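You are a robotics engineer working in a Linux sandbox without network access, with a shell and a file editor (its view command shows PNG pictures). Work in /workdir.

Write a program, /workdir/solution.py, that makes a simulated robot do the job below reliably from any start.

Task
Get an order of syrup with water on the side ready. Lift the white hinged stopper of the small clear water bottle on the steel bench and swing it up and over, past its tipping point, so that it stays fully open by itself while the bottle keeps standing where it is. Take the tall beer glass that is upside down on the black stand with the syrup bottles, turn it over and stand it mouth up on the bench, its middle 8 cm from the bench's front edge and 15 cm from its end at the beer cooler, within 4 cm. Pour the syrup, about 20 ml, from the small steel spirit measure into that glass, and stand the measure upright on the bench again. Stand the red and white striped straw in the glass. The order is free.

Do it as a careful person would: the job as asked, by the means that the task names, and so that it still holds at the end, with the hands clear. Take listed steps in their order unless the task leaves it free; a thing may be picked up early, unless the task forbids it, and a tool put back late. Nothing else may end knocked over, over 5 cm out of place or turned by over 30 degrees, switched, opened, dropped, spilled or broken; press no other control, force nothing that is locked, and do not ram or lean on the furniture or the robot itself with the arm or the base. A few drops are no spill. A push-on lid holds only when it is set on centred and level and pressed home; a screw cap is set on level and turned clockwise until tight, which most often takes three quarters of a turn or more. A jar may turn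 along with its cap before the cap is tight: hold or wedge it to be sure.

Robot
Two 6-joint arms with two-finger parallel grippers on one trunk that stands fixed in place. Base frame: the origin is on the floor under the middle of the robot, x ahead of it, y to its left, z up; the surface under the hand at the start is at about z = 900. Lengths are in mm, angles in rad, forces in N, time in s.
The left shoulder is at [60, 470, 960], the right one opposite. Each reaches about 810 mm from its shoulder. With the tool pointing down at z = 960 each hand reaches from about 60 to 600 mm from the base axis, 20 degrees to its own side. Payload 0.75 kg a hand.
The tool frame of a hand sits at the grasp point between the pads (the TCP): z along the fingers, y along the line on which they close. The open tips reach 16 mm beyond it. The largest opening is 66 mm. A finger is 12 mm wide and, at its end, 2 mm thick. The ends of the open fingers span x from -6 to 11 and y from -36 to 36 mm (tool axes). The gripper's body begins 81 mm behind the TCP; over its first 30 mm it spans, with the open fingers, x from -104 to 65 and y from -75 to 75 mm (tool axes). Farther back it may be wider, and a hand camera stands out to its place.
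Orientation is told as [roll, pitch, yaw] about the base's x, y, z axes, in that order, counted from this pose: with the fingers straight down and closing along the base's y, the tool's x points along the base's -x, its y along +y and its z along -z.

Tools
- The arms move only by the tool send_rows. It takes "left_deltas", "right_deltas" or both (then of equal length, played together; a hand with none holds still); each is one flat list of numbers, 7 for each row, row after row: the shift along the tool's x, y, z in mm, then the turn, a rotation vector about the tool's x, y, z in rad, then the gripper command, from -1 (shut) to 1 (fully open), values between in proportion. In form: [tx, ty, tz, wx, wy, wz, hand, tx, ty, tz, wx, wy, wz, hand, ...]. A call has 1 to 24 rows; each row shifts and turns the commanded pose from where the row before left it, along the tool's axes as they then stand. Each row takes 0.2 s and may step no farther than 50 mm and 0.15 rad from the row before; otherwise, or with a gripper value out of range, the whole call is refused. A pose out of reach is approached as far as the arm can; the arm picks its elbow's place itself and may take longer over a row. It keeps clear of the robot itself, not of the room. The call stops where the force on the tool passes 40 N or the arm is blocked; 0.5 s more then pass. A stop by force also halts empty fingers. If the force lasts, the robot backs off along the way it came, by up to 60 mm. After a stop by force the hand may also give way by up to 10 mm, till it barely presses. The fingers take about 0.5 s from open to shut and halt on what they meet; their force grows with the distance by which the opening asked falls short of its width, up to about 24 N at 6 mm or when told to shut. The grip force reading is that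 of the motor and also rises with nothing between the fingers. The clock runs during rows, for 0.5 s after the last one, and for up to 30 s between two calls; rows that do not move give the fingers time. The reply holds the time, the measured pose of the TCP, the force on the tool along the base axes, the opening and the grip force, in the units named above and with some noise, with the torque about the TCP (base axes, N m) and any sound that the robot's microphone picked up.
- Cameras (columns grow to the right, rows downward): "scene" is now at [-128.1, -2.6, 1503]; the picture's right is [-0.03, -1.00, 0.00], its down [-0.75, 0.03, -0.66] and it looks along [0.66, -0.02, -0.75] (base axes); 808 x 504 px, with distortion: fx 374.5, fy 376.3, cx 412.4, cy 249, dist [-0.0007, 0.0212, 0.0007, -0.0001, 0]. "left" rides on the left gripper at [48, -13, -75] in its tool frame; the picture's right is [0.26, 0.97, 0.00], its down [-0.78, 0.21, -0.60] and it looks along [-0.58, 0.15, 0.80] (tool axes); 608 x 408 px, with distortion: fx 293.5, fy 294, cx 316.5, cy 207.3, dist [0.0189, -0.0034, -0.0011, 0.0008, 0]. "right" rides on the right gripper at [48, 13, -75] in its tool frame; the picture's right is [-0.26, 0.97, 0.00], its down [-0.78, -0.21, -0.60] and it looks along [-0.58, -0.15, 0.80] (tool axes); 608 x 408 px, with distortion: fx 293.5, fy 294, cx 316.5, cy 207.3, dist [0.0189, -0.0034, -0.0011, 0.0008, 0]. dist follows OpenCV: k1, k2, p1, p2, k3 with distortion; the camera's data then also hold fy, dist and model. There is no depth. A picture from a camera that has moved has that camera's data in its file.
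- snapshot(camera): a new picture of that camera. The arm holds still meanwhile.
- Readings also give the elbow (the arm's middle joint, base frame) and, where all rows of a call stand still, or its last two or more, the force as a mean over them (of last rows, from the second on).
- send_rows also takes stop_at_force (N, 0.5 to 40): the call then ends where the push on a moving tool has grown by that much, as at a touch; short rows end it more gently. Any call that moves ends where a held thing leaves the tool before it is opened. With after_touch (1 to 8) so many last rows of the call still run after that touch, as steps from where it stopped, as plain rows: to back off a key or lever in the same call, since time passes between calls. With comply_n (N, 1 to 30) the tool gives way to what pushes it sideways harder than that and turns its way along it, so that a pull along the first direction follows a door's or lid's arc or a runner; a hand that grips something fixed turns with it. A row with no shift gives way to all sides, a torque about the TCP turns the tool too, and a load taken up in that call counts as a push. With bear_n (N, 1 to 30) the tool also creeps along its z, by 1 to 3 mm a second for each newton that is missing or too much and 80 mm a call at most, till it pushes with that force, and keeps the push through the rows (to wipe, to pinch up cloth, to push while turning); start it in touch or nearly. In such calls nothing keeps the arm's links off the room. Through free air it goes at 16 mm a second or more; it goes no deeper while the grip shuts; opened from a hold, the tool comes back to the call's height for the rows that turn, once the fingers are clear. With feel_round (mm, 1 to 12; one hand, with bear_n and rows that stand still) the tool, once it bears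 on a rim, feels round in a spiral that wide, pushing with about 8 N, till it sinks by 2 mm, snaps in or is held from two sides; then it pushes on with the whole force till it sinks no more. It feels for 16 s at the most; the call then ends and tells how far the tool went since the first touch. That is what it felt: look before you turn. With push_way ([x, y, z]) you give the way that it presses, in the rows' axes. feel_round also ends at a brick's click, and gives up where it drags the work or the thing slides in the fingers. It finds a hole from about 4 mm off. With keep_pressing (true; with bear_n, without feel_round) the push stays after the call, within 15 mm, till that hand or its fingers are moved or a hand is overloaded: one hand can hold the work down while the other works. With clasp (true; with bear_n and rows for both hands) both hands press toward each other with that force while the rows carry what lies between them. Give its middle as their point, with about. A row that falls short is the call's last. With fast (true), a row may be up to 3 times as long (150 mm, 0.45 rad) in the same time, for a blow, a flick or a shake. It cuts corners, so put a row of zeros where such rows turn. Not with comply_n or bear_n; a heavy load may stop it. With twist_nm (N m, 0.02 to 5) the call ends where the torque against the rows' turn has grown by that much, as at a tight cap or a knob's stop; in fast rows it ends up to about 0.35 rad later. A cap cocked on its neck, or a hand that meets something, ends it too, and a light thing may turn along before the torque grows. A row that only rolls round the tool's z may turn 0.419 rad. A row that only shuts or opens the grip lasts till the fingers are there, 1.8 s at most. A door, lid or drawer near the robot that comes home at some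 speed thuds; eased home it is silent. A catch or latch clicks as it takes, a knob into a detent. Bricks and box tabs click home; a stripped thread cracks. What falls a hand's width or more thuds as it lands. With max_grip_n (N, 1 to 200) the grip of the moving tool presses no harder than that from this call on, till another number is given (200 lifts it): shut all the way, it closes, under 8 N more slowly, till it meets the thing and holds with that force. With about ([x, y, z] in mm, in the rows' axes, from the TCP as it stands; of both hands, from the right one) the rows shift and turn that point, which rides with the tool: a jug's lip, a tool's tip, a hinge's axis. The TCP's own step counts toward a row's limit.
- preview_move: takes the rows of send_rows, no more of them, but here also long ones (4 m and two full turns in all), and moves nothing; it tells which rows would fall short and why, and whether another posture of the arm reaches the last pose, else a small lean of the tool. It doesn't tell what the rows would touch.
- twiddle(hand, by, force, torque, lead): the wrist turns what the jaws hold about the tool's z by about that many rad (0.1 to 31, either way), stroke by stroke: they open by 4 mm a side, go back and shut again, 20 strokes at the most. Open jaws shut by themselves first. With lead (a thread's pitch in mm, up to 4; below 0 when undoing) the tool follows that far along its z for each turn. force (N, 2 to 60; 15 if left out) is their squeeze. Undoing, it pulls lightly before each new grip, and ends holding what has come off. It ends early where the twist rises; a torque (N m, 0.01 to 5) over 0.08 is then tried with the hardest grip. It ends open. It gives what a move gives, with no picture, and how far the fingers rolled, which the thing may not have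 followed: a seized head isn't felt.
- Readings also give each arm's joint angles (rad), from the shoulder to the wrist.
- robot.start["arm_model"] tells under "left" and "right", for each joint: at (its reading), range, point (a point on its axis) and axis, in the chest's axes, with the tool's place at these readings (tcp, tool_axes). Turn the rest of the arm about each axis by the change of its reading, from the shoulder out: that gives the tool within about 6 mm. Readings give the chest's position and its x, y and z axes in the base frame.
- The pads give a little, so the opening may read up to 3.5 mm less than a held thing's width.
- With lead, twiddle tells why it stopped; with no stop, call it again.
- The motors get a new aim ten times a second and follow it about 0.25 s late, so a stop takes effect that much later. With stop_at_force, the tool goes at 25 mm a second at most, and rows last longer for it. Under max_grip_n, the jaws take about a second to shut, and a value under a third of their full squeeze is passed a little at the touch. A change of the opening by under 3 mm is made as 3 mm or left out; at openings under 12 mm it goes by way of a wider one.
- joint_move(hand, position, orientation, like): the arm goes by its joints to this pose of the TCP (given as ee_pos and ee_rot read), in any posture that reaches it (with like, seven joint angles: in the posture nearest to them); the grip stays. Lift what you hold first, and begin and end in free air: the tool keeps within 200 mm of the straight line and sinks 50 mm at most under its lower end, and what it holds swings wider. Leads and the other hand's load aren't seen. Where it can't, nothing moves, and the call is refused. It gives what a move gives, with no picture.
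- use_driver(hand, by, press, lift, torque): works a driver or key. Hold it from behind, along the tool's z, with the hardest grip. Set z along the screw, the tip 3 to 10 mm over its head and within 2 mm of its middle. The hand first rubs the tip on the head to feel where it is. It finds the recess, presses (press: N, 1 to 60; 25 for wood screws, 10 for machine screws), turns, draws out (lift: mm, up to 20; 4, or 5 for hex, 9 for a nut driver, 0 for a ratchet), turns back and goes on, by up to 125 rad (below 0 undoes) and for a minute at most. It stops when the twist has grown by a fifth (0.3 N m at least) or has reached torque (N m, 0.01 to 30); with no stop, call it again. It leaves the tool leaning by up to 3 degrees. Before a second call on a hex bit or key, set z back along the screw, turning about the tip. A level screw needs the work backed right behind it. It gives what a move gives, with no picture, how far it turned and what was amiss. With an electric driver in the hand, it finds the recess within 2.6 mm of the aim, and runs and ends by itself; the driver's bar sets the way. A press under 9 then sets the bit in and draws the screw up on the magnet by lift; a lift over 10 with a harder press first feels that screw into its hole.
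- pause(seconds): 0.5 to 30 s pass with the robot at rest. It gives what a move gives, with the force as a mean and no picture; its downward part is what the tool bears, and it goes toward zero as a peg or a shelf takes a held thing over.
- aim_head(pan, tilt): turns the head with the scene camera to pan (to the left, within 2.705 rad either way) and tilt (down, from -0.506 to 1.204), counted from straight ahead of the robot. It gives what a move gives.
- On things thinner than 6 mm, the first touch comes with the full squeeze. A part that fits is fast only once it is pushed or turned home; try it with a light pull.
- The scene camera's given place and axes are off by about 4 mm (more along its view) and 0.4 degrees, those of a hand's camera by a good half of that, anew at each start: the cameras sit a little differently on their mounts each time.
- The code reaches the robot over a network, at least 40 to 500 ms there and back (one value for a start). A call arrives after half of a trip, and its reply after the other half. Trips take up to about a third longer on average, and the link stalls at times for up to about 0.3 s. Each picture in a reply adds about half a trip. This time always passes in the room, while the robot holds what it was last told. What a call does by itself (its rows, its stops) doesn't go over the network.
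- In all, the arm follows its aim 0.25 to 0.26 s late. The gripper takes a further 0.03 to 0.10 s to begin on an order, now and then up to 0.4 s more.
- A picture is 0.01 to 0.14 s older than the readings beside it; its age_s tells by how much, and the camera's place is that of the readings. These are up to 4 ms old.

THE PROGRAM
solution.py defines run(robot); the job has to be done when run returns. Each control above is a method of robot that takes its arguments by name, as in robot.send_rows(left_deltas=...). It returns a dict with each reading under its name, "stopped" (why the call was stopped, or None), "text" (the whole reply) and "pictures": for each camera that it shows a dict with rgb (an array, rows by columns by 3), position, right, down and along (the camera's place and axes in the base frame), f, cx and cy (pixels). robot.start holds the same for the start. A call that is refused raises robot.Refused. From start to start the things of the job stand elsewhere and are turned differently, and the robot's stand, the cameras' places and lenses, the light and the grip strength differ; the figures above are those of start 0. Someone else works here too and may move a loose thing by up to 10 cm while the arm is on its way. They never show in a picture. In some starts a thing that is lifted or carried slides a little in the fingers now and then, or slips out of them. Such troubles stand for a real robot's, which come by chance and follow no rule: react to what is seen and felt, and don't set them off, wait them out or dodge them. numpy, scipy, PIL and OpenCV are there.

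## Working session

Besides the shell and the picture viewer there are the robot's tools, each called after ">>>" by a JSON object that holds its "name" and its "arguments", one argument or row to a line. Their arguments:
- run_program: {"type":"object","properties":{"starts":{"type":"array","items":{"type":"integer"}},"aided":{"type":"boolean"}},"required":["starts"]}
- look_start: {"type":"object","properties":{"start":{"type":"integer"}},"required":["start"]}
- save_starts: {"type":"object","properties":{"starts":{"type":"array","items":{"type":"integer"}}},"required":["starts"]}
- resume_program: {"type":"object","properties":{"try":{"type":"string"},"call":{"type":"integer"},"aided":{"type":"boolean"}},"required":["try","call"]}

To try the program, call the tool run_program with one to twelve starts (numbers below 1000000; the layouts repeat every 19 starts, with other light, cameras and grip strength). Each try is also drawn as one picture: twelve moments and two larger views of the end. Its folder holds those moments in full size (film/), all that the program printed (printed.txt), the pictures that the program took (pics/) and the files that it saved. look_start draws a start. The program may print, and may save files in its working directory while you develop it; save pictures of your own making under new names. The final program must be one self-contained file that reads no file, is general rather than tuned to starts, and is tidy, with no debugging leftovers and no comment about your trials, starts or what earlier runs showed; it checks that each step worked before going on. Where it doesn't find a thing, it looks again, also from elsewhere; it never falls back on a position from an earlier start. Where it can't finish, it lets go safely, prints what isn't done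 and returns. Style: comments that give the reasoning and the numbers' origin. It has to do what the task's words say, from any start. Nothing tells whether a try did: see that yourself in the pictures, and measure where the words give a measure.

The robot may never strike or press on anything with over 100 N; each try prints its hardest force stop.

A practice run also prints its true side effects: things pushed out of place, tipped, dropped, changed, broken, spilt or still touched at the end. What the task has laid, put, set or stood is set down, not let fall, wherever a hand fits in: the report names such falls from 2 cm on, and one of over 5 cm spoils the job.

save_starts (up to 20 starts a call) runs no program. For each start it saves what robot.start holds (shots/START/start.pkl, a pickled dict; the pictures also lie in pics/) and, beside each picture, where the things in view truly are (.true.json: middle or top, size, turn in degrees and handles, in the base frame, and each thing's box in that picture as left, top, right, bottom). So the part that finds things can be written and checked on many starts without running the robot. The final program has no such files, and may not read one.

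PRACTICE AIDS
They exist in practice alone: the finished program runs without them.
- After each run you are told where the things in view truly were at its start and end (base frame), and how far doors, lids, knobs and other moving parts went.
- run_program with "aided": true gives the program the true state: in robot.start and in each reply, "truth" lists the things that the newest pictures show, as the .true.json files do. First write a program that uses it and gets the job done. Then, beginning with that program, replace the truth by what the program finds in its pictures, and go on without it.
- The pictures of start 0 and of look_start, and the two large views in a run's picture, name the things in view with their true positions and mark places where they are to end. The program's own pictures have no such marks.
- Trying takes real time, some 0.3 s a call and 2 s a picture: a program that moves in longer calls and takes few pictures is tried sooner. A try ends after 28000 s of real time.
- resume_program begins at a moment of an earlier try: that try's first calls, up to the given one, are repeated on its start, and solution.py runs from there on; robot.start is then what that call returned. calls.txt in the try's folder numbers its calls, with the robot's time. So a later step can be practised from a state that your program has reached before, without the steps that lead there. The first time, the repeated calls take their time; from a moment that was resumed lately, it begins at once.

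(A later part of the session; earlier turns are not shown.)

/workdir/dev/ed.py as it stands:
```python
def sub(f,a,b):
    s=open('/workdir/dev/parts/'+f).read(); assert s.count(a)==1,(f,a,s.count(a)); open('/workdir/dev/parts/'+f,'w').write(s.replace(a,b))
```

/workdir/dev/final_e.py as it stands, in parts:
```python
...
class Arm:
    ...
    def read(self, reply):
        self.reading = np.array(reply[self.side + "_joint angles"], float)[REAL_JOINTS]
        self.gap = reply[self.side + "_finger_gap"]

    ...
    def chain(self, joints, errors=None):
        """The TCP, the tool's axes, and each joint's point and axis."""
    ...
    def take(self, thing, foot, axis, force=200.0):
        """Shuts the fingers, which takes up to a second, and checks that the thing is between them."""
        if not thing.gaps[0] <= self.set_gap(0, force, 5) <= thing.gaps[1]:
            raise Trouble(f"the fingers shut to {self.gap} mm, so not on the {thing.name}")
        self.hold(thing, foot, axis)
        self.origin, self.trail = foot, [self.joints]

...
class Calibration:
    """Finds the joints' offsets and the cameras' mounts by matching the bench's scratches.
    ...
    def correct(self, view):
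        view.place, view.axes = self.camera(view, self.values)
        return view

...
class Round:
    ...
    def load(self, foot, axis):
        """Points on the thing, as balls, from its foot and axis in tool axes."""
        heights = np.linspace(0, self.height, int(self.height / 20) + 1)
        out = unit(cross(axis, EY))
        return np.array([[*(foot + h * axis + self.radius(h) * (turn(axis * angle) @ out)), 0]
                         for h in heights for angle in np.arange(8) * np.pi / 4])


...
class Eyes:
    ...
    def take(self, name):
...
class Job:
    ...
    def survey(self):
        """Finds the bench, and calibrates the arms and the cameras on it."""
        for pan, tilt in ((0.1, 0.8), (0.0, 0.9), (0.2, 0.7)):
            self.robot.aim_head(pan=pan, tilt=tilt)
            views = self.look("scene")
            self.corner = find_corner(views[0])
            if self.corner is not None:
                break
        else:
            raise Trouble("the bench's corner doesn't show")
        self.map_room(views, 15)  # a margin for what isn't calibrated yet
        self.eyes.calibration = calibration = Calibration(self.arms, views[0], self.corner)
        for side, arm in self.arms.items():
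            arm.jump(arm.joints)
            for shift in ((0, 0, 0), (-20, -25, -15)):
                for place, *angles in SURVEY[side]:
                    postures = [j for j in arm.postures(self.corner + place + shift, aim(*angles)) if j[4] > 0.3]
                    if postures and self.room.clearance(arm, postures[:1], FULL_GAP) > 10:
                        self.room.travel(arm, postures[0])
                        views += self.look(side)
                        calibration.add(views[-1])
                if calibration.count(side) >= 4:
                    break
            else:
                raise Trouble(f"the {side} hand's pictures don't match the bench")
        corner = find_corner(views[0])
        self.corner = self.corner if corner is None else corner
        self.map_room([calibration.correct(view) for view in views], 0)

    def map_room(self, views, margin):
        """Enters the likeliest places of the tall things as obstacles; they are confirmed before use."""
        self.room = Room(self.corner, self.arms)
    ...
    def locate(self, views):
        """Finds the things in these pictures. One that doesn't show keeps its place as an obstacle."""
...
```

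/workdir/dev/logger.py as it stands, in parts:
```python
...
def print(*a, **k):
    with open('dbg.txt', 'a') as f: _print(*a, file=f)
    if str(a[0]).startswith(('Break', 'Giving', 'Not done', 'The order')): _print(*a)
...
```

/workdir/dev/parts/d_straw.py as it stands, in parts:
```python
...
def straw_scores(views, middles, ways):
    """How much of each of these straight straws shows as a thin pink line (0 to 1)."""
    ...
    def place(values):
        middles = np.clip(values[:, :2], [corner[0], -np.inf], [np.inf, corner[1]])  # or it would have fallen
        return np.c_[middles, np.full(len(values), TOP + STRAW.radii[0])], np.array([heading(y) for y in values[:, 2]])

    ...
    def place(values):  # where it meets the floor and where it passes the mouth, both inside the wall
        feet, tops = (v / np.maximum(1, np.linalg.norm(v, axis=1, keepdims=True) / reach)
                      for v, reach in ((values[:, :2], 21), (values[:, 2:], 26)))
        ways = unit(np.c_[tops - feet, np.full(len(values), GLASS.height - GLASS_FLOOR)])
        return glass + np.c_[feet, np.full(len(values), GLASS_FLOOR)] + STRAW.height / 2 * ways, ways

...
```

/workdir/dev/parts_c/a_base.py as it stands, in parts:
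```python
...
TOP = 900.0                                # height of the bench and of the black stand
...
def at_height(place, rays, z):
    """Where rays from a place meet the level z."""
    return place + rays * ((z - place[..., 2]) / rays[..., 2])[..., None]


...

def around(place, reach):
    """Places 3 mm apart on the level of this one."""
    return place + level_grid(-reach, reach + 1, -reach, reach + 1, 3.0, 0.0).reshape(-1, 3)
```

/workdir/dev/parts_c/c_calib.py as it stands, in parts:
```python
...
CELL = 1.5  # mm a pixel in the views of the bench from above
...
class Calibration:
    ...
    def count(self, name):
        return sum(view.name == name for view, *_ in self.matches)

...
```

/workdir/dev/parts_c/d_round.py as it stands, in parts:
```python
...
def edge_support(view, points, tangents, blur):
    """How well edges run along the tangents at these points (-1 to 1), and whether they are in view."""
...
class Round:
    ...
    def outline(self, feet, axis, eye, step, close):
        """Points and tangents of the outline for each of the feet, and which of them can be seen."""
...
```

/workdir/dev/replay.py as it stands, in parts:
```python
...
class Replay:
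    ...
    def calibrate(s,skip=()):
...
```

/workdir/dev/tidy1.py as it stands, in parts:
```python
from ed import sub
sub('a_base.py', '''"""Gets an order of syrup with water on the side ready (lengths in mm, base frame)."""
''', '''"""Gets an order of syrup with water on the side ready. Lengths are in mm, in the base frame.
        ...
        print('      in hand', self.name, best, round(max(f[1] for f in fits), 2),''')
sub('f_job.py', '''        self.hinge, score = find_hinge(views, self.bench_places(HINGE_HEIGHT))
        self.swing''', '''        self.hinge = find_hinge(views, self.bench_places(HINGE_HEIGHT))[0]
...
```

```bash
cd /workdir/dev; cat parts/d_round.py; cat parts/e_room_eyes.py; cat replay.py
```

```text
def edge_field(view, blur):
    """For each pixel, cosine and sine of twice its edge's direction, times the edge's clarity.

    Glass and steel look lighter or darker than what is behind them, so only the direction counts.
    """
    if blur not in view.fields:
        gy, gx = np.gradient(cv2.GaussianBlur(view.grey, (0, 0), 0.8))
        power = gx * gx + gy * gy
        # The median is the picture's grain; an edge of a few times that counts nearly in full.
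        power += 4 * np.median(power[view.free > 0]) + 1e-5
        field = cv2.GaussianBlur(np.dstack([gx * gx - gy * gy, 2 * gx * gy]) / power[..., None], (0, 0), blur)
        view.fields[blur] = np.dstack([field * view.free[..., None], view.free]).astype(np.float32)
    return view.fields[blur]


def edge_support(view, points, tangents, blur):
    """How well edges run along the tangents at these points (-1 to 1), and whether they are in view."""
    uv = view.pixels(points)
    du, dv = np.moveaxis(view.pixels(points + tangents) - uv, -1, 0)
    uv = uv.astype(np.float32)
    cosine, sine, seen = np.moveaxis(cv2.remap(edge_field(view, blur), uv[..., 0], uv[..., 1], cv2.INTER_LINEAR), -1, 0)
    return (cosine * (dv * dv - du * du) - sine * 2 * du * dv) / (du * du + dv * dv + 1e-9), seen


def best_place(score, places):
    """Of places 3 mm apart on a level, the best by score(places, rough), refined to 0.4 mm."""
    rough, found = score(places, True), []
    for _ in range(4):
        best = places[rough.argmax()]
        rough[np.linalg.norm(places - best, axis=1) < 9] = -1
        for cell in (1.5, 0.4):
            near = best + level_grid(-3 * cell, 3.1 * cell, -3 * cell, 3.1 * cell, cell, 0.0).reshape(-1, 3)
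            fine = score(near, False)
            best = near[fine.argmax()]
        found.append((best, fine.max()))
    return max(found, key=lambda pair: pair[1])


def climb(score, start, steps):
    """The values near start with the highest score, and that score."""
    simplex = np.vstack([start, start + np.diag(steps)])
    fit = minimize(lambda values: -score(values), start, method="Nelder-Mead",
                   options={"initial_simplex": simplex, "xatol": 0.05, "fatol": 1e-3})
    return fit.x, -fit.fun


class Round:
    """A round thing: its profile and the rings that show on it, both as (height, radius).

    Fine rings show only from close by. The fingers come with an opening, and take it at the
    height grip, with that point of its axis at seat in tool axes; they then stop within gaps.
    """

    def __init__(self, name, profile, opening, grip, seat, gaps, rings=(), fine_rings=()):
        self.name, self.opening, self.grip, self.seat, self.gaps = name, opening, grip, np.array(seat), gaps
        self.rings, self.fine_rings = rings, fine_rings
        self.heights, self.radii = np.array(profile, float).T
        self.height = self.heights[-1]

    def radius(self, height):
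        return np.interp(height, self.heights, self.radii)

    def grasp(self, foot, axis, tool):
        return foot + self.grip * axis - tool @ self.seat, tool

    def outline(self, feet, axis, eye, step, close):
        """Points and tangents of the outline for each of the feet, and which of them can be seen."""
        sight = eye - feet
        rise = sight @ axis
        toward = sight - rise[:, None] * axis
        distance = np.linalg.norm(toward, axis=1)[:, None]
        toward = toward / distance
        aside = cross(axis, toward)

        def outward(angles):
            return np.cos(angles)[..., None] * toward[:, None] + np.sin(angles)[..., None] * aside[:, None]

        h = np.arange(self.heights[0] + step / 2, self.height, step)
        r, slope = self.radius(h), (self.radius(h + 1) - self.radius(h - 1)) / 2
        cosine = (r + slope * (rise[:, None] - h)) / distance  # where the line of sight grazes the wall
        parts = []
        for side in (-1, 1):
            out = outward(side * np.arccos(np.clip(cosine, -1, 1)))
            parts.append((h[:, None] * axis + r[:, None] * out, axis + slope[:, None] * out, np.abs(cosine) < 0.9))
        for height, radius in self.rings + self.fine_rings * close:
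            # From close by, reflections streak the walls lengthwise, so the rings count for more.
            count = int((220 if close else 5 * radius) / step)
            angles = np.linspace(-np.pi, np.pi, count, endpoint=False) + 0 * distance
            out = outward(angles)
            whole = rise > height if height else rise < 0  # from behind, only its near half shows
            whole &= (height, radius) in self.rings
            parts.append((height * axis + radius * out, cross(axis, out), whole[:, None] | (np.abs(angles) < 1.6)))
        points, tangents, shown = (np.concatenate(part, 1) for part in zip(*parts))
        return feet[:, None] + points, tangents, shown

    def scores(self, views, feet, axis, blur, step=3.0, close=False):
        """The mean edge support of the outline over the views, for each of the feet."""
        total, count = np.zeros(len(feet)), np.zeros(len(feet))
        for view in views:
            for first in range(0, len(feet), 4000):
                some = slice(first, first + 4000)
                points, tangents, shown = self.outline(feet[some], axis, view.place, step, close)
                support, seen = edge_support(view, points, tangents, blur)
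                total[some] += (support * shown).sum(1) / shown.sum(1)
                count[some] += (seen * shown).sum(1) / shown.sum(1)
        return total / np.maximum(count, 0.6 * min(len(views), 4))  # a glimpse of a part isn't a sighting

    def find(self, views, feet, axis=UP):
        return best_place(lambda some, rough: self.scores(views, some, axis, *((1.2, 7.0) if rough else (0.7,))), feet)

    def refine(self, view, foot, axis):
        """The foot within 10 of this one, in all three directions, that fits a close picture best.

        A hand's camera sits fast on the hand, so this is true to the fingers in any posture. Its
        height is known to some 3 mm, and a larger change of that has to be earned.
        """
        known_z = foot[2]
        sight = unit(foot + self.height / 2 * axis - view.place)
        aside = unit(cross(sight, axis))
        frame = np.array([1.5 * sight, aside, cross(sight, aside)])  # depth shows least
        for blur, cell, count in ((2.0, 1.25, 17), (1.0, 0.5, 7)):
            feet = foot + (np.indices((count,) * 3).reshape(3, -1).T - count // 2) * cell @ frame
            scores = self.scores([view], feet, axis, blur, close=True) - 0.001 * (feet[:, 2] - known_z) ** 2
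            foot = feet[scores.argmax()]
        return foot, scores.max()

    def spot(self, view, foot, axis):
        """The foot in a close picture: near this one, unless a place within 110 fits clearly better."""
        feet = around(foot, 110)
        rough, fits = self.scores([view], feet, axis, 2.5, 5.0, close=True), [self.refine(view, foot, axis)]
        for _ in range(3):
            rough[np.linalg.norm(feet - fits[-1][0], axis=1) < 15] = -1
            fits.append(self.refine(view, feet[rough.argmax()], axis))
        print('      spot', self.name, [(np.round(f - foot).tolist(), round(float(s), 2)) for f, s in fits])  #D
        return max(fits, key=lambda fit: fit[1] + 0.03 * (fit is fits[0]))[0]

    def in_hand(self, view, foot, axis, tool):
        """Its foot and axis near these, from a picture by the hand that holds it.

        Between flat pads it can shift along the tool's x and z and turn about its y. Small shifts
        and turns together look much alike, so each of the first 30 mm or degrees has to earn 0.003.
        """
        def placed(shifts, angle):
            now = turn(np.radians(angle) * tool[:, 1]) @ axis
            return foot + self.grip * (axis - now) + shifts @ tool.T, now

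        def merits(shifts, angle, blur):
            return (self.scores([view], *placed(shifts, angle), blur, close=True)
                    - 0.003 * np.minimum(np.linalg.norm(shifts, axis=1) + abs(angle), 30))

        grid = np.array([(x, 0, z) for x in np.arange(-self.grip, self.grip, 1.2) for z in range(-14, 15, 2)])
        rough = [(found.max(), *grid[found.argmax()], angle)
                 for angle in np.arange(-39, 40, 3.0) for found in [merits(grid, angle, 2.0)]]
        fits = [climb(lambda v: merits(v[None, :3], v[3], 1.0)[0] - 0.02 * v[1] ** 2, start[1:], [0.5, 0.5, 1.5, 2])
                for start in sorted(rough)[-5:]]
        best = max(fits, key=lambda fit: fit[1])[0]
        print('      in hand', self.name, best, round(max(f[1] for f in fits), 2), round(merits(np.zeros((1, 3)), 0, 1.0)[0], 2))  #D
        return placed(best[:3], best[3])

    def load(self, foot, axis):
        """Points on the thing, as balls, from its foot and axis in tool axes."""
        heights = np.linspace(0, self.height, int(self.height / 20) + 1)
        out = unit(cross(axis, EY))
        return np.array([[*(foot + h * axis + self.radius(h) * (turn(axis * angle) @ out)), 0]
                         for h in heights for angle in np.arange(8) * np.pi / 4])


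# Sizes are measured in close pictures. The glass is held where it is slim and straight, near its
# centre of mass, with little to spare on the way in, because the cooler is right beside it. Its
# rings are the foot, the floor and the mouth. The measure is held by its waist. The straw's foot
# is its far end; it is held 20 from the other, and will stand out of the glass by 50.
GLASS_FLOOR = 12.0
GLASS = Round("glass", [(0, 25.3), (15, 24.3), (35, 23.3), (55, 23.7), (73, 25.3), (88, 26.8), (105, 28.4),
                        (120, 29.5), (140, 29), (158, 27.5)], opening=60.0, grip=64.0, seat=(0, 0, 4), gaps=(41, 55),
              rings=((0, 24), (GLASS_FLOOR, 22.6), (158, 27.5)))
MEASURE = Round("measure", [(0, 18.8), (36.5, 8.6), (88, 21.5)], opening=54.0, grip=36.5, seat=(2.5, 0, -1),
                gaps=(14, 34), rings=((0, 18.8), (88, 21.4)), fine_rings=((36.2, 8.7), (85.2, 20.7)))
STRAW = Round("straw", [(0, 3), (197, 3)], opening=30.0, grip=177.0, seat=(3, 0, 13), gaps=(2, 8))


class Eyes:
    """Takes pictures, places their cameras and marks what the robot itself hides in them."""

    def __init__(self, robot, arms):
        self.robot, self.arms, self.calibration = robot, arms, None

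    def take(self, name):
        view = View(name, self.robot.snapshot(camera=name)["pictures"][name])
        if name != "scene":
            # The arm may have crept since its last reading; the picture's own data are newer.
            arm, tool = self.arms[name], view.told_axes @ self.arms[name].mount_axes.T
            view.joints = arm.ideal.solve(view.told_place - tool @ arm.mount_place, tool, arm.reading)
            if view.joints is not None:
                arm.reading = view.joints
            view.joints = arm.reading
        if self.calibration:
            self.calibration.correct(view)
        # To a hand's camera the other arm is mostly behind what it looks at, so it isn't marked.
        for arm in self.arms.values() if name == "scene" else [self.arms[name]]:
            tcp, tool, joints, _ = arm.chain(arm.joints)
            for side in (-1, 1):
                view.hide(tcp + finger_points(arm.gap, side) @ tool.T)
            if name == "scene":
                view.hide(tcp + HAND_POINTS @ tool.T)
                cube = block_points([(-40, 40)] * 3)  # the links are up to 80 thick
                for a, b in zip([joints[1], joints[2], joints[4]], [joints[2], joints[4], tcp - 140 * tool[:, 2]]):
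                    view.hide(np.vstack([a + cube, b + cube]))
        return view
import sys, glob, importlib.util, numpy as np, os
from geo import start, truth, loadpic
np.set_printoptions(precision=1, suppress=True, linewidth=200)
def load(path='/workdir/solution.py'):
    spec=importlib.util.spec_from_file_location('sol',path); S=importlib.util.module_from_spec(spec); spec.loader.exec_module(S); return S
class R:
    def snapshot(self,camera): return {'pictures':{camera:self.next}}
class Replay:
    def __init__(s,S,run):
        s.S=S; s.n=int(run.split('start')[1]); s.r=R(); s.r.start=start(s.n); s.job=S.Job(s.r)
        s.files=sorted(glob.glob(f'/workdir/runs/{run}/pics/*.png'))[3:]
    def take(s,f):
        S,job,r=s.S,s.job,s.r
        name=f.split('_')[-1][:-4]; r.next=loadpic(f)
        if name!='scene':
            arm=job.arms[name]; v=S.View(name,r.next); tool=v.told_axes@arm.mount_axes.T
            ps=[j for j in arm.ideal.postures(v.told_place-tool@arm.mount_place,tool) if j[4]>0]
            if ps: arm.reading=ps[0]
        return job.eyes.take(name)
    def calibrate(s,skip=()):
        S,job=s.S,s.job
        s.views=[s.take(s.files[0])]
        job.corner=S.find_corner(s.views[0])
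        job.eyes.calibration=s.cal=cal=S.Calibration(job.arms,s.views[0],job.corner)
        k=1
        while 'scene' not in s.files[k]:
            v=s.take(s.files[k]); s.views.append(v); v.file=s.files[k]
            if k not in skip: cal.add(v)
            k+=1
        s.k=k; job.corner=S.find_corner(s.views[0])
    def resid(s):
        S,cal=s.S,s.cal; place,axes=cal.camera(cal.scene,cal.values); out=[]
        for view,rays,sr,w in cal.matches:
            m=cal._misses(*cal.camera(view,cal.values),rays,S.at_height(place,sr@axes.T,S.TOP),w)
            out.append((s.views.index(view),len(rays),round(float(np.median(np.linalg.norm(m,axis=1))),2)))
        return out
if __name__=='__main__':
    S=load()
    for run,skip,pic in (('028_start174',(),'092_left.png'),('028_start174',(3,),'092_left.png')):
        p=Replay(S,run); p.calibrate(skip); print(run,skip,p.job.corner,p.resid())
        for sd in ('left','right'):
            o=p.cal.share(sd,p.cal.values); print(sd,np.degrees(o[:6]),o[6:9],np.degrees(o[9:11]),o[11:15]*100,o[15:18],np.degrees(o[18:]))
        v=p.take(f'/workdir/runs/{run}/pics/{pic}'); foot,score=S.GLASS.find([v],p.job.stand_places(),-S.UP); print(foot-p.job.corner,score)
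```

>>> {"name": "save_starts", "arguments": {
  "starts": [215]
}}

```text
shots/215: start.pkl, pics/000_scene.true.json, pics/000_right.true.json, pics/000_left.true.json
```

```bash
cd /workdir/dev/parts; cat c_calib.py d_find.py d_stopper.py d_straw.py
```

```text
# --- Calibration ---------------------------------------------------------------------------

CELL = 1.5  # mm a pixel in the views of the bench from above


def scratches(view, grid, reach, corner):
    """The fine texture of the bench as seen from above, and where it can be seen."""
    seen = (view.sample(view.free, grid) > 0) & (np.linalg.norm(grid - view.place, axis=-1) < reach)
    seen &= (grid[..., 0] > corner[0] + 6) & (grid[..., 1] < corner[1] - 2)  # the gleam of the edges wanders
    seen = cv2.erode(seen.astype(np.uint8), np.ones((7, 7), np.uint8))
    grey = view.sample(view.grey, grid)
    # Scratches are 2 mm wide and 2 % brighter than the steel. Anything much stronger is a thing on
    # the bench, which would match at a wrong place: above all the straw, one stripe off.
    fine = cv2.GaussianBlur(grey, (0, 0), 1.0) - cv2.GaussianBlur(grey, (0, 0), 3.5)
    seen &= cv2.GaussianBlur(fine * fine, (0, 0), 3.0) < 0.045 ** 2
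    return np.tanh(fine / 0.02) * seen, seen


class Calibration:
    """Finds the joints' offsets and the cameras' mounts by matching the bench's scratches.

    The readings are off by degrees, but by constant joint offsets. A scratch that the scene
    camera and a hand's camera both see must lie at one place on the bench, and a few pictures
    from unlike postures then fix all offsets and mounts to about a millimetre.
    """

    # Expected size of each unknown, from the task's figures: the scene camera's shift and turn,
    # then for each arm its errors and its camera's shift and turn.
    ARM_SPREAD = np.r_[[0.012] * 3, [0.06] * 3, [1.5] * 3, [0.006] * 2, [0.012, 0.02, 0.06, 0.06]]
    SPREAD = np.r_[4, 4, 10, [0.007] * 3, np.tile(np.r_[ARM_SPREAD, 2, 2, 5, [0.004] * 3], 2)]

    def __init__(self, arms, scene, corner):
        self.arms, self.scene, self.corner = arms, scene, corner
        self.values, self.matches = np.zeros(len(self.SPREAD)), []

    def share(self, name, values):
        return values[6:27] if name == "left" else values[27:]

    def camera(self, view, values):
        if view.name == "scene":
            return view.told_place + view.told_axes @ values[:3], view.told_axes @ turn(values[3:6])
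        arm, own = self.arms[view.name], self.share(view.name, values)
        tcp, tool = arm.chain(view.joints + own[:6], own[:15])[:2]
        return tcp + tool @ (arm.mount_place + arm.mount_axes @ own[15:18]), tool @ arm.mount_axes @ turn(own[18:])

    def correct(self, view):
        view.place, view.axes = self.camera(view, self.values)
        return view

    def _compare(self, view, grid, reference, search, half=16):
        """For patches of 5 cm, their likeness to the scene picture at each shift."""
        # Beyond three camera heights the bench is seen at too flat an angle.
        texture, seen = scratches(view, grid, 3.2 * (view.place[2] - TOP), self.corner)
        points, likeness, edge = [], [], half + search
        for i in range(edge, grid.shape[0] - edge, half):
            for j in range(edge, grid.shape[1] - edge, half):
                if reference[i, j] != 0 and seen[i - half:i + half + 1, j - half:j + half + 1].mean() > 0.6:
                    points.append(grid[i, j])
                    likeness.append(cv2.matchTemplate(
                        reference[i - edge:i + edge + 1, j - edge:j + edge + 1],
                        texture[i - half:i + half + 1, j - half:j + half + 1], cv2.TM_CCOEFF_NORMED))
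        return np.array(points), np.array(likeness)

    def _guesses(self, view, grid, reference, search=40):
        """Turns of the hand to try: none, then those up to 8 degrees that most patches agree on.

        They are about the wrist, since its joints have the largest offsets.
        """
        yield view.place, view.axes
        points, likeness = self._compare(view, grid, reference, search)
        if len(points) < 12:
            return
        likeness = np.maximum(maximum_filter(likeness, (1, 5, 5)), 0) ** 2
        pick = np.linspace(0, len(points) - 1, min(len(points), 120)).astype(int)
        steps = np.radians(np.arange(-8.4, 8.5, 0.7))
        turns = np.stack(np.meshgrid(steps, steps, steps), -1).reshape(-1, 3)
        spins = Rotation.from_rotvec(turns).as_matrix()
        wrist = self.arms[view.name].chain(view.joints)[2][4]
        places = wrist + spins @ (view.place - wrist)
        rays = np.einsum("tij,pj->tpi", spins, points[pick] - view.place)
        shifts = at_height(places[:, None], rays, TOP) - points[pick]
        cells = np.rint(shifts[..., :2] / CELL).astype(int) + search
        inside = ((cells >= 0) & (cells <= 2 * search)).all(-1)
        cells = np.clip(cells, 0, 2 * search)
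        votes = (likeness[pick, cells[..., 0], cells[..., 1]] * inside).sum(1)
        for _ in range(8):
            best = votes.argmax()
            yield places[best], spins[best] @ view.axes
            votes[np.median(np.linalg.norm(shifts - shifts[best], axis=-1), axis=1) < 9] = 0

    def _peaks(self, view, grid, reference, search):
        """Rays of the view, the scene picture's points that they match, and each match's weights."""
        rays, targets, weights = [], [], []
        patches = list(zip(*self._compare(view, grid, reference, search)))
        for point, likeness in patches:
            i, j = np.unravel_index(likeness.argmax(), likeness.shape)
            if likeness[i, j] < 0.4 or min(i, j) == 0 or max(i, j) == 2 * search:
                continue
            m = likeness[i - 1:i + 2, j - 1:j + 2]
            mixed = (m[0, 2] + m[2, 0] - m[0, 0] - m[2, 2]) / 4
            bend = np.array([[2 * m[1, 1] - m[0, 1] - m[2, 1], mixed], [mixed, 2 * m[1, 1] - m[1, 0] - m[1, 2]]])
            sharpness, directions = np.linalg.eigh(bend)  # a lone scratch tells nothing along itself
            if sharpness[0] > 0.005:
                fine = np.clip(np.linalg.solve(bend, [m[2, 1] - m[0, 1], m[1, 2] - m[1, 0]]) / 2, -1, 1)
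                rays.append(view.axes.T @ (point - view.place))
                targets.append(point + np.r_[(np.array([i, j]) - search + fine) * CELL, 0])
                weights.append((directions * np.sqrt(sharpness / 0.15)).T * m[1, 1])
        return np.array(rays), np.array(targets), np.array(weights), len(patches)

    @staticmethod
    def _misses(place, axes, rays, targets, weights):
        return np.einsum("pij,pj->pi", weights, (at_height(place, rays @ axes.T, TOP) - targets)[:, :2])

    def _match(self, view, guess, grid, reference):
        """The matches that agree on one pose of the camera, starting from a guess; None if too few do."""
        moved = copy.copy(view)
        moved.place, moved.axes = guess
        for search in (8, 8, 6, 3):
            rays, targets, weights, patches = self._peaks(moved, grid, reference, search)
            if len(rays) < 12:
                return None
            fit = least_squares(  # matches are good to 0.4 mm; the camera's place is known to 15
                lambda v: np.r_[self._misses(moved.place + v[3:], turn(v[:3]) @ moved.axes, rays, targets,
                                             weights).ravel() / 0.4, (moved.place + v[3:] - view.place) / 15],
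                np.zeros(6), loss="cauchy", x_scale=[0.01] * 3 + [3.0] * 3, max_nfev=30)
            moved.place, moved.axes = moved.place + fit.x[3:], turn(fit.x[:3]) @ moved.axes
        good = np.linalg.norm(self._misses(moved.place, moved.axes, rays, targets, weights), axis=1) < 0.8
        print('      match', view.name, good.sum(), len(good), patches)  #D
        # At the right pose an eighth of all patches agree even in a grainy picture, and mostly a third.
        if good.sum() < max(20, 0.11 * patches, 0.6 * len(good)):
            return None
        return view, rays[good], (targets[good] - self.scene.place) @ self.scene.axes, weights[good]

    def add(self, view):
        """Takes a hand's picture into the calibration, if it shows enough of the bench."""
        x, y = self.corner[:2]
        grid = level_grid(x - 80, x + 560, y - 1150, y + 80, CELL)
        reference = scratches(self.scene, grid, 1300, self.corner)[0]
        for guess in self._guesses(self.correct(view), grid, reference):
            match = self._match(view, guess, grid, reference)
            if match:
                self.matches.append(match)
                self._adjust()
                return True
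        return False

    def count(self, name):
        return sum(view.name == name for view, *_ in self.matches)

    def _adjust(self):
        def residuals(values):
            place, axes = self.camera(self.scene, values)
            parts = [values / self.SPREAD]
            for view, rays, scene_rays, weights in self.matches:
                targets = at_height(place, scene_rays @ axes.T, TOP)
                misses = self._misses(*self.camera(view, values), rays, targets, weights).ravel()
                # A picture's matches share their errors, so it counts as 20 of them at most.
                # The soft limit at 1 mm keeps a falsely matched picture from winning.
                parts.append(misses / (1 + misses ** 2) ** 0.25 / 0.4 / np.sqrt(max(1, len(rays) / 20)))
            return np.concatenate(parts)

        self.values = least_squares(residuals, self.values, x_scale=self.SPREAD, max_nfev=15, ftol=1e-4).x
        self.correct(self.scene)
        for name, arm in self.arms.items():
            arm.errors = self.share(name, self.values)[:15].copy()


# --- Finding things ------------------------------------------------------------------------

def strong_peaks(values):
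    return np.flatnonzero((values >= 0.4 * values.max()) & (values == maximum_filter(values, 15)))


def find_corner(scene):
    """The bench's front corner at the cooler, from its two edges as seen from above."""
    grid = level_grid(120, 800, -500, 560, 1.0)
    xs, ys = grid[:, 0, 0], grid[0, :, 1]
    grey = cv2.GaussianBlur(scene.sample(scene.grey, grid), (0, 0), 1.5)
    # Coming from the right, the end is the first long step from light steel to dark. Medians
    # along an edge ignore whatever stands on it or crosses it.
    step = np.median(-np.gradient(grey, axis=1)[(xs > 380) & (xs < 650)], axis=0) * (ys > 50)
    end = strong_peaks(step)[0]
    # The front edge gleams. The drawers' edges below it run the same way, but seem nearer.
    profile = np.median(grey[:, max(0, end - 420):end - 10], axis=1)
    ridge = (2 * profile - np.roll(profile, 6) - np.roll(profile, -6)) * ((xs > 130) & (xs < 520))
    front = strong_peaks(ridge)[-1]
    if step[end] < 0.02 or ridge[front] < 0.06:
        return None
    return np.array([xs[front], ys[end], TOP])


# The swing stopper, measured in close pictures: the hinge's height over the bench, and the
# distances from the hinge of the dome's centre and of the red seal.
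HINGE_HEIGHT, DOME, SEAL, DOME_RADIUS = 209.0, 42.0, 39.3, 13.0
# One half of the shut stopper's wire, from the hinge: toward where it swings, aside, and up.
WIRE = np.array([(0, 20, 33), (0, 22, 0), (14, 18, -14), (30, 0, -24)], float)


def dome_scores(views, hinges, axes):
    """How well a white dome on a red seal shows in the direction of axes from the hinges."""
    angles = np.radians(np.arange(-90, 91, 15))[:, None]
    total = count = 0
    for view in views:
        centres = (hinges + DOME * axes)[:, None]
        sight = unit(centres - view.place)
        aside = unit(cross(sight, axes[:, None]))
        out = np.cos(angles) * cross(aside, sight) + np.sin(angles) * aside
        edge, seen = edge_support(view, centres + DOME_RADIUS * out, cross(sight, out), 0.7)
        lighter = view.sample(view.grey, centres + 10.5 * out) - view.sample(view.grey, centres + 15.5 * out)
        near_side = np.cos(angles) * cross(aside, axes[:, None]) + np.sin(angles) * aside
        red = view.sample(redness(view), (hinges + SEAL * axes)[:, None] + 13.7 * near_side)
        total += ((edge + np.tanh(lighter / 0.3) + 2 * np.tanh(red / 0.25)) * seen).mean(1) / 4
        count += seen.mean(1)
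    return total / np.maximum(count, 0.6 * min(len(views), 4))


def find_hinge(views, places, axis=UP):
    """The hinge among these places, for a stopper that points along axis, and the match's score."""
    return best_place(lambda hinges, _: dome_scores(views, hinges, axis + 0 * hinges), places)


def find_swing(views, hinge):
    """The level direction in which the stopper swings: its wire's lever points that way."""
    shares = np.linspace(0.1, 0.9, 9)[:, None, None]
    points = (WIRE[:-1] + shares * np.diff(WIRE, axis=0)).reshape(-1, 3)
    tangents = np.tile(unit(np.diff(WIRE, axis=0)), (9, 1))
    yaws, scores = np.arange(0, 360, 2.0), 0
    for side in (-1, 1):
        frames = np.array([[heading(yaw), side * heading(yaw + 90), UP] for yaw in yaws])
        for view in views:
            scores += edge_support(view, hinge + points @ frames, tangents @ frames, 1.0)[0].mean(1)
    return heading(yaws[uniform_filter1d(scores, 5, mode="wrap").argmax()])


def swung(swing, angle):
    """The turn of the stopper at an opening angle in degrees."""
    return turn(cross(UP, swing) * np.radians(angle))


def find_opening(views, hinge, swing):
    """The stopper's opening angle, its hinge and the match's score. The bottle may have crept a little."""
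    angles = np.arange(-10, 140, 2.0)
    axes = np.array([swung(swing, angle) @ UP for angle in angles])
    hinges = hinge + level_grid(-9, 10, -6, 7, 1.5, 0.0).reshape(-1, 3)
    # Near the shut position a shift looks like a turn, so the smaller shift is preferred.
    scores = np.array([dome_scores(views, place + 0 * axes, axes) - 0.003 * np.linalg.norm(place - hinge)
                       for place in hinges])
    i, j = np.unravel_index(scores.argmax(), scores.shape)
    return angles[j], hinges[i], scores[i, j]


def find_stopper(views, places, hinge, swing, opening):
    """The same for a bottle that may have been moved to any of these places, shut or as open as before."""
    found = [(angle, *find_hinge(views, places, swung(swing, angle) @ UP)) for angle in {0.0, opening}]
    unmoved = find_opening(views, hinge, swing)
    if unmoved[0] >= 30:  # short of that, its wire pulls it shut
        found.append(unmoved)
    return max(found, key=lambda match: match[2] + 0.05 * (match is unmoved))



def redness(view):
    """Red and blue beyond green, as a share of the picture's brightness. Warm light doesn't count."""
    if "red" not in view.fields:
        rgb, free = cv2.GaussianBlur(view.rgb.astype(np.float32) + 1, (0, 0), 0.6), view.free > 0
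        rgb /= np.median(rgb[free] / rgb[free][:, 1:2], axis=0)  # the colour cast
        view.fields["red"] = rgb @ np.float32([1, -2, 1]) / np.percentile(rgb[free][:, 1], 70).astype(np.float32)
    return view.fields["red"]


def pinkness(ridge, red):
    """From 0 to 1. The stripes blur to a ridge of 0.05 (in glare) to 0.3; plain red has 0.8 and more."""
    return np.clip(np.tanh(ridge / 0.06), 0, 1) * np.clip(4 - 5 * red, 0, 1)


def straw_scores(views, middles, ways):
    """How much of each of these straight straws shows as a thin pink line (0 to 1)."""
    points = middles[:, None] + np.arange(-97.5, 98, 3)[:, None] * ways[:, None]
    total = count = 0
    for view in views:
        aside = unit(cross(middles - view.place, ways))[:, None]
        # Three steps along are one stripe; three steps across are the straw's width.
        red = [uniform_filter1d(view.sample(redness(view), points + k * aside), 3) for k in (-8, -2, 0, 2, 8)]
        seen, middle = view.sample(view.free, points), sum(red[1:4]) / 3
        total += pinkness(middle - np.maximum(red[0], red[4]), middle) * seen
        count += seen
    # A stretch that no picture shows counts a little against a guess.
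    return (total / np.maximum(count, 1)).mean(1) / (0.3 + 0.7 * (count > 0).mean(1))


def fit_straw(views, place, starts, steps):
    """Refines the best of the starts; place turns a list of such values into middles and ways."""
    starts = np.array(starts, float)
    first = starts[straw_scores(views, *place(starts)).argmax()]
    best, score = climb(lambda values: straw_scores(views, *place(values[None]))[0], first, steps)
    middles, ways = place(best[None])
    return middles[0], ways[0], score


def find_lying_straw(views, corner):
    """The middle and direction of the straw on the bench (it may overhang), and the match's score."""
    grid = level_grid(corner[0] - 100, corner[0] + 390, corner[1] - 900, corner[1] + 40, 2.0, TOP + STRAW.radii[0])
    pink = 0
    for view in views:
        red = cv2.GaussianBlur(view.sample(redness(view), grid), (0, 0), 1.0)
        ridge = red - cv2.morphologyEx(red, cv2.MORPH_OPEN, np.ones((9, 9)))  # what is under 18 mm wide
        pink += (pinkness(ridge, red) - 0.1) * view.sample(view.free, grid)  # bare bench counts less than hidden
    starts = []  # for each direction, the best place for a line of the straw's length: 99 cells of 2 mm
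    for yaw in np.arange(0, 180, 1.5):
        reach = np.rint(49 * heading(yaw)[1::-1]).astype(int)
        line = cv2.line(np.zeros((99, 99), np.float32), (49 - reach).tolist(), (49 + reach).tolist(), 1.0)
        match = cv2.filter2D(pink, -1, line, borderType=cv2.BORDER_CONSTANT)[50:-50, 50:-50]
        starts.append([*grid[50:-50, 50:-50][np.unravel_index(match.argmax(), match.shape)][:2], yaw])

    def place(values):
        middles = np.clip(values[:, :2], [corner[0], -np.inf], [np.inf, corner[1]])  # or it would have fallen
        return np.c_[middles, np.full(len(values), TOP + STRAW.radii[0])], np.array([heading(y) for y in values[:, 2]])

    return fit_straw(views, place, starts, [3, 3, 1])


def find_standing_straw(views, glass):
    """The middle and direction of a straw that stands in the glass, and the match's score."""
    def place(values):  # where it meets the floor and where it passes the mouth, both inside the wall
        feet, tops = (v / np.maximum(1, np.linalg.norm(v, axis=1, keepdims=True) / reach)
                      for v, reach in ((values[:, :2], 21), (values[:, 2:], 26)))
        ways = unit(np.c_[tops - feet, np.full(len(values), GLASS.height - GLASS_FLOOR)])
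        return glass + np.c_[feet, np.full(len(values), GLASS_FLOOR)] + STRAW.height / 2 * ways, ways

    feet = [(0, 0)] + [radius * heading(yaw)[:2] for radius in (10, 19) for yaw in range(0, 360, 30)]
    starts = [(*foot, *23 * heading(yaw)[:2]) for foot in feet for yaw in range(0, 360, 10)]
    return fit_straw(views, place, starts, [3] * 4)


def find_held_straw(views, foot, axis, tool):
    """The foot and axis near these of a straw between the pads, and the match's score."""
    def place(values):  # its slide along and across itself, and its turn about the tool's y
        axes = np.array([turn(np.radians(angle) * tool[:, 1]) @ axis for angle in values[:, 2]])
        grips = foot + STRAW.grip * axis + values[:, :1] * axes + values[:, 1:2] * cross(tool[:, 1], axes)
        return grips - (STRAW.grip - STRAW.height / 2) * axes, axes

    starts = list(product((-15, 0, 15), range(-12, 13, 3), range(-45, 46)))
    middle, axis, score = fit_straw(views, place, starts, [5, 2, 1])
    return middle - STRAW.height / 2 * axis, axis, score


def syrup_shade(view, glass):
    """How much darker the bottom of the glass is than the bench around it, on a log scale."""
    ring = np.array([heading(yaw) for yaw in range(0, 360, 10)])
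    pool = glass + (GLASS_FLOOR + 8) * UP + np.arange(3, 16, 3)[:, None, None] * ring
    return np.median(view.sample(view.grey, glass + 40 * ring[None])) - np.median(view.sample(view.grey, pool))
```

```bash
cd /workdir/dev
python3 - <<'E'
from ed import sub
sub('a_base.py','''def around(place, reach):''','''def in_batches(score, items):
    """The scores of many items, a few hundred at a time: thousands at once take half a gigabyte."""
    return np.concatenate([score(items[first:first + 200]) for first in range(0, len(items), 200)])


def around(place, reach):''')
sub('d_round.py','''    rough, found = score(places, True), []
''','''    rough, found = in_batches(lambda some: score(some, True), places), []
''')
sub('d_round.py','''        total, count = np.zeros(len(feet)), np.zeros(len(feet))
        for view in views:
            for first in range(0, len(feet), 4000):
                some = slice(first, first + 4000)
                points, tangents, shown = self.outline(feet[some], axis, view.place, step, close)
                support, seen = edge_support(view, points, tangents, blur)
                total[some] += (support * shown).sum(1) / shown.sum(1)
                count[some] += (seen * shown).sum(1) / shown.sum(1)
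        return total / np.maximum(count, 0.6 * min(len(views), 4))  # a glimpse of a part isn't a sighting
''','''        def score(some):
            total = count = 0
            for view in views:
                points, tangents, shown = self.outline(some, axis, view.place, step, close)
                support, seen = edge_support(view, points, tangents, blur)
                total += (support * shown).sum(1) / shown.sum(1)
                count += (seen * shown).sum(1) / shown.sum(1)
            return total / np.maximum(count, 0.6 * min(len(views), 4))  # a glimpse of a part isn't a sighting

        return in_batches(score, feet)
''')
sub('c_calib.py','''        turns = np.stack(np.meshgrid(steps, steps, steps), -1).reshape(-1, 3)
        spins = Rotation.from_rotvec(turns).as_matrix()
        wrist = self.arms[view.name].chain(view.joints)[2][4]
        places = wrist + spins @ (view.place - wrist)
        rays = np.einsum("tij,pj->tpi", spins, points[pick] - view.place)
        shifts = at_height(places[:, None], rays, TOP) - points[pick]
        cells = np.rint(shifts[..., :2] / CELL).astype(int) + search
        inside = ((cells >= 0) & (cells <= 2 * search)).all(-1)
        cells = np.clip(cells, 0, 2 * search)
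        votes = (likeness[pick, cells[..., 0], cells[..., 1]] * inside).sum(1)
        for _ in range(8):
            best = votes.argmax()
            yield places[best], spins[best] @ view.axes
            votes[np.median(np.linalg.norm(shifts - shifts[best], axis=-1), axis=1) < 9] = 0
''','''        spins = Rotation.from_rotvec(np.stack(np.meshgrid(steps, steps, steps), -1).reshape(-1, 3)).as_matrix()
        wrist = self.arms[view.name].chain(view.joints)[2][4]

        def shifts(some):  # how far each of these turns moves each patch over the bench
            rays = (points[pick] - view.place) @ some.transpose(0, 2, 1)
            return at_height((wrist + some @ (view.place - wrist))[:, None], rays, TOP) - points[pick]

        def agreement(some):
            cells = np.rint(shifts(some)[..., :2] / CELL).astype(int) + search
            inside = ((cells >= 0) & (cells <= 2 * search)).all(-1)
            cells = np.clip(cells, 0, 2 * search)
            return (likeness[pick, cells[..., 0], cells[..., 1]] * inside).sum(1)

        votes = in_batches(agreement, spins)
        for _ in range(8):
            best = spins[votes.argmax()]
            yield wrist + best @ (view.place - wrist), best @ view.axes
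            tried = shifts(best[None])
            votes[in_batches(lambda some: np.median(np.linalg.norm(shifts(some) - tried, axis=-1), axis=1), spins) < 9] = 0
''')
sub('d_straw.py','''    first = starts[straw_scores(views, *place(starts)).argmax()]
''','''    first = starts[in_batches(lambda some: straw_scores(views, *place(some)), starts).argmax()]
''')
E
python3 - <<'E'
import glob
src='\n\n\n'.join(open(f).read().strip('\n') for f in sorted(glob.glob('/workdir/dev/parts/*.py')))+'\n'
src=''.join(l for l in src.splitlines(True) if not l.rstrip().endswith('#D'))
open('/workdir/dev/cand.py','w').write(src)
E
python3 mem.py cand.py; cat parts/e_room.py
```

```text
load                   rss   93 peak   93 MB  cpu 0.4 s
calibrate              rss  134 peak  216 MB  cpu 13.4 s
map_room               rss  269 peak  269 MB  cpu 5.2 s
[ 460.6  -20.5 1109. ] [-1. -0.  0.] [495.5 144.9 900. ] [ 545.   450.1 1058. ]
locate                 rss  303 peak  303 MB  cpu 1.9 s
[ 461.8  -20.1 1109. ] 0.0 [497.  144.1 900. ] (array([337.2,  39.5, 903. ]), array([1. , 0.1, 0. ])) set()
glass find             rss  307 peak  307 MB  cpu 0.1 s
(array([ 546.1,  449.7, 1058. ]), np.float64(0.45547991137774696))
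locate                 rss  314 peak  314 MB  cpu 3.3 s
[ 457.3  -21.6 1109. ] 124.0 [497.  144.5 900. ] [348.5 133.6 900. ] (array([337.2,  39.2, 903. ]), array([1. , 0.1, 0. ])) set()
spot 138_left          rss  315 peak  315 MB  cpu 1.3 s
[495.9 145.2 899.8]
spot 143_left          rss  315 peak  315 MB  cpu 1.3 s
[496.9 144.6 899.3]
in_hand                rss  315 peak  315 MB  cpu 1.4 s
(array([496.7, 144.9, 899.1]), array([ 0., -0.,  1.]))
spot glass             rss  315 peak  315 MB  cpu 1.2 s
[451.3  40.  898.1]


# --- Keeping clear -------------------------------------------------------------------------

# Space that the arms stay out of, measured in pictures from the bench's front corner at the
# cooler: boxes as (x range, y range, z range), and round things as (x, y, radius, height).
BOXES = {
    "bench": ((0, 720), (-1500, 0), (-900, 0)),
    "stand": ((228, 720), (82, 580), (-900, 0)),
    "hoses": ((-60, 230), (130, 580), (-900, -36)),
    "cooler": ((237, 720), (197, 580), (0, 900)),
    "drip tray": ((82, 255), (220, 490), (20, 78)),
    "taps": ((110, 255), (255, 480), (300, 600)),
    "syrup bottles": ((360, 720), (100, 185), (0, 322)),
    "card reader": ((280, 480), (-150, -55), (0, 62)),
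    "back row": ((400, 720), (-1500, -60), (0, 260)),
    "utensils": ((255, 400), (-1500, -480), (0, 35)),
}
POSTS = {
    "syrup bottle": (356, 141, 39, 322),
    "tumbler on the tray": (136, 311, 45, 175),
    "first tumbler": (330, -220, 43, 100),
    "second tumbler": (330, -320, 43, 100),
    "third tumbler": (330, -420, 43, 100),
}
TRUNK = ((-400, 170), (-700, 700), (0, 840))  # the robot's platform, in the base frame


class Room:
    """Boxes, upright cylinders and the lying straw; the arms keep clear of them and of each other."""

    def __init__(self, corner, arms):
        self.arms, self.posts, self.straw = arms, {}, None
        self.boxes = {name: np.array(box, float) + corner[:, None] for name, box in BOXES.items()}
        self.boxes["trunk"] = np.array(TRUNK, float)
        for name, (x, y, radius, height) in POSTS.items():
            self.put(name, corner + [x, y, 0], radius, height)

    def put(self, name, place, radius, top, bottom=0.0):
        self.posts[name] = place[:2], radius, TOP + bottom, TOP + top

    def having(self, *post):
        """The room as it would be with a round thing there."""
        room = copy.copy(self)
        room.posts = dict(self.posts)
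        room.put(*post)
        return room

    def gaps(self, arm, path, gap, skip=(), **options):
        """Each obstacle's least distance from the arm and its load along a path of joints."""
        balls = np.vstack([arm.balls(joints, gap, **options) for joints in path])
        centres, radii, gaps = balls[:, :3], balls[:, 3], {}
        skip = (*skip, arm.thing.name) if arm.thing else skip
        for name, box in self.boxes.items():
            if name not in skip:
                gaps[name] = outside(np.maximum(box[:, 0] - centres, centres - box[:, 1]), radii)
        for name, (place, radius, bottom, top) in self.posts.items():
            if name not in skip:
                across = np.linalg.norm(centres[:, :2] - place, axis=1) - radius
                gaps[name] = outside(np.c_[across, np.maximum(bottom - centres[:, 2], centres[:, 2] - top)], radii)
        if self.straw and "straw" not in skip:  # 10 in radius, or it would pass between the balls
            middle, way = self.straw
            nearest = middle + np.clip((centres - middle) @ way, -STRAW.height / 2, STRAW.height / 2)[:, None] * way
            gaps["straw"] = float(np.min(np.linalg.norm(centres - nearest, axis=1) - radii)) - 10
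        for other in self.arms.values():
            if other is not arm and "other arm" not in skip:
                hull = other.hull()
                gaps["other arm"] = float(np.min(cdist(centres, hull[:, :3]) - hull[:, 3] - radii[:, None]))
        return gaps

    def clearance(self, *arguments, **options):
        return min(self.gaps(*arguments, **options).values())

    def _is_free(self, arm, start, goal, needs):
        count = int(np.max(np.abs(goal - start) / [0.04, 0.04, 0.05, 0.1, 0.08, 0.15])) + 2
        path = start + (goal - start) * np.linspace(0, 1, count)[:, None]
        return all(gap >= needs[name] for first in range(min(4, count))
                   for name, gap in self.gaps(arm, path[first::4], arm.gap).items())

    def travel(self, arm, goal):
        """Takes the arm to these joints, by way of one or two other postures if it has to."""
        start, dice, ways = arm.joints, np.random.default_rng(0), [[goal]]
        for spread in np.linspace(0.1, 1.0, 400):
            detour = np.array([0, -0.5, -0.3, 0, 0, 0]) * spread  # back and up is where the room is free
            shares = [[0.5], [0.0], [1.0], [0.0, 1.0], [0.2, 0.8]][dice.integers(5)]
            ways.append([start + (goal - start) * share + detour
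                         + spread * dice.normal(0, [0.3, 0.3, 0.4, 0.5, 0.5, 0.4]) for share in shares] + [goal])
        ends = self.gaps(arm, [start, goal], arm.gap)
        # 30 mm covers the arm's trailing at speed; less has to do where the way's ends have less.
        for most in (30.0, 12.0):
            needs = {name: min(most, gap - 0.15 * abs(gap) - 1) for name, gap in ends.items()}
            for way in ways:
                if arm.slack(way) > 0.005 and all(abs(joints[0]) < 2 for joints in way) and all(
                        self._is_free(arm, a, b, needs) for a, b in zip([start] + way, way)):
                    print('      travel', arm.side, len(way), most, 'need %.0f' % min(needs.values()))  #D
                    for joints in way:
                        arm.swing(joints)
                    return
        raise Trouble(f"the {arm.side} arm has no clear way")

    def rate(self, arm, poses, gap, skip=(), near=None, **options):
        """How well the arm passes straight through poses, and its joints on the way.

        The merit is the clearance in mm, up to 30, less something for a nearly straight wrist and
        for a joint that has no range left for corrections. Without near, both bends are tried.
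        """
        dense = poses[:1]
        for start, goal in zip(poses, poses[1:]):
            dense += between(start, goal, np.linspace(0, 1, int(span(start, goal, 20, 0.2)) + 2)[1:])
        best = -np.inf, None
        for first in arm.postures(*poses[0]) if near is None else [near]:
            path = arm.track(dense, first)
            if path:
                bends = np.array(path)[:, 4]
                merit = min(30.0, self.clearance(arm, path, gap, skip, **options))
                merit -= 40 * max(0.0, 0.4 - np.abs(bends).min()) + 2 * (bends[0] < 0)
                merit -= 150 * max(0.0, 0.12 - arm.slack(path))
                best = max(best, (merit, path), key=lambda pair: pair[0])
        return best


def outside(excess, radii):
    """The least signed distance of balls from a shape, given their excess along its axes."""
    return float(np.min(np.linalg.norm(np.maximum(excess, 0), axis=1) + np.minimum(excess.max(1), 0) - radii))
```

```bash
cd /workdir/dev; python3 - <<'E'
from ed import sub
sub('f_job.py','''        self.map_room([calibration.correct(view) for view in views], 0)
''','''        self.map_room([calibration.correct(view) for view in views], 0)
        for view in views:  # the calibration keeps these pictures, but not for their edges, 10 MB each
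            view.fields.clear()
''')
sub('c_calib.py','''            tried = shifts(best[None])
            votes[in_batches(lambda some: np.median(np.linalg.norm(shifts(some) - tried, axis=-1), axis=1), spins) < 9] = 0
''','''            tried = shifts(best[None])
            apart = in_batches(lambda some: np.median(np.linalg.norm(shifts(some) - tried, axis=-1), axis=1), spins)
            votes[apart < 9] = 0
''')
E
cat > cand.sh <<'E'
python3 - <<'F'
import glob
src='\n\n\n'.join(open(f).read().strip('\n') for f in sorted(glob.glob('/workdir/dev/parts/*.py')))+'\n'
src=''.join(l for l in src.splitlines(True) if not l.rstrip().endswith('#D'))
open('/workdir/dev/cand.py','w').write(src)
F
E
sh cand.sh; sed -i 's/^p.views=None/[v.fields.clear() for v in p.views]; p.views=None/' mem.py; python3 mem.py cand.py | grep rss
cat > same.py <<'E'
import time
from replay import *
import cv2; cv2.setNumThreads(1)
A,B=load('/workdir/dev/final_e.py'),load('/workdir/dev/cand.py')
for run in sys.argv[1:]:
    out=[]
    for S in (A,B):
        t=time.process_time(); p=Replay(S,run); p.calibrate(); job=p.job
        job.map_room([p.cal.correct(v) for v in p.views],0)
        job.locate([p.take(f) for f in p.files[p.k:p.k+3]])
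        out.append((np.r_[p.cal.values/S.Calibration.SPREAD,job.corner,job.hinge,job.measure,job.glass,job.straw[0],job.straw[1]],len(p.cal.matches),time.process_time()-t))
    print(run,'max diff %.2g'%np.abs(out[0][0]-out[1][0]).max(),[o[1] for o in out],['%.0f s'%o[2] for o in out],flush=True)
E
R=$(for d in /workdir/runs/02[678]_* /workdir/runs/040_start215; do n=${d##*start}; [ -d /workdir/shots/$n ] && basename $d; done); echo $R | wc -w
(timeout 480 python3 same.py $(echo $R | tr ' ' '\n' | awk 'NR%6==1') > /tmp/s1.txt 2>&1 & timeout 480 python3 same.py $(echo $R | tr ' ' '\n' | awk 'NR%6==3') > /tmp/s2.txt 2>&1; wait); cat /tmp/s1.txt /tmp/s2.txt
```

```text
load                   rss   93 peak   93 MB  cpu 0.4 s
calibrate              rss  134 peak  216 MB  cpu 13.8 s
map_room               rss  269 peak  269 MB  cpu 5.4 s
locate                 rss  183 peak  183 MB  cpu 2.1 s
glass find             rss  183 peak  183 MB  cpu 0.1 s
locate                 rss  191 peak  191 MB  cpu 3.4 s
spot 138_left          rss  195 peak  195 MB  cpu 1.3 s
spot 143_left          rss  195 peak  195 MB  cpu 1.3 s
in_hand                rss  195 peak  195 MB  cpu 1.4 s
spot glass             rss  195 peak  195 MB  cpu 1.2 s
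37
026_start142 max diff 0 [11, 11] ['22 s', '21 s']
026_start148 max diff 0 [11, 11] ['21 s', '23 s']
027_start154 max diff 0 [11, 11] ['24 s', '22 s']
027_start160 max diff 0 [11, 11] ['26 s', '30 s']
028_start166 max diff 0 [11, 11] ['27 s', '24 s']
028_start172 max diff 0 [11, 11] ['23 s', '29 s']
040_start215 max diff 0 [11, 11] ['19 s', '20 s']
026_start144 max diff 0 [11, 11] ['23 s', '23 s']
026_start150 max diff 0 [11, 11] ['22 s', '24 s']
027_start156 max diff 0 [11, 11] ['22 s', '21 s']
027_start162 max diff 0 [11, 11] ['26 s', '31 s']
028_start168 max diff 0 [11, 11] ['26 s', '22 s']
028_start174 max diff 0 [11, 11] ['23 s', '28 s']
```

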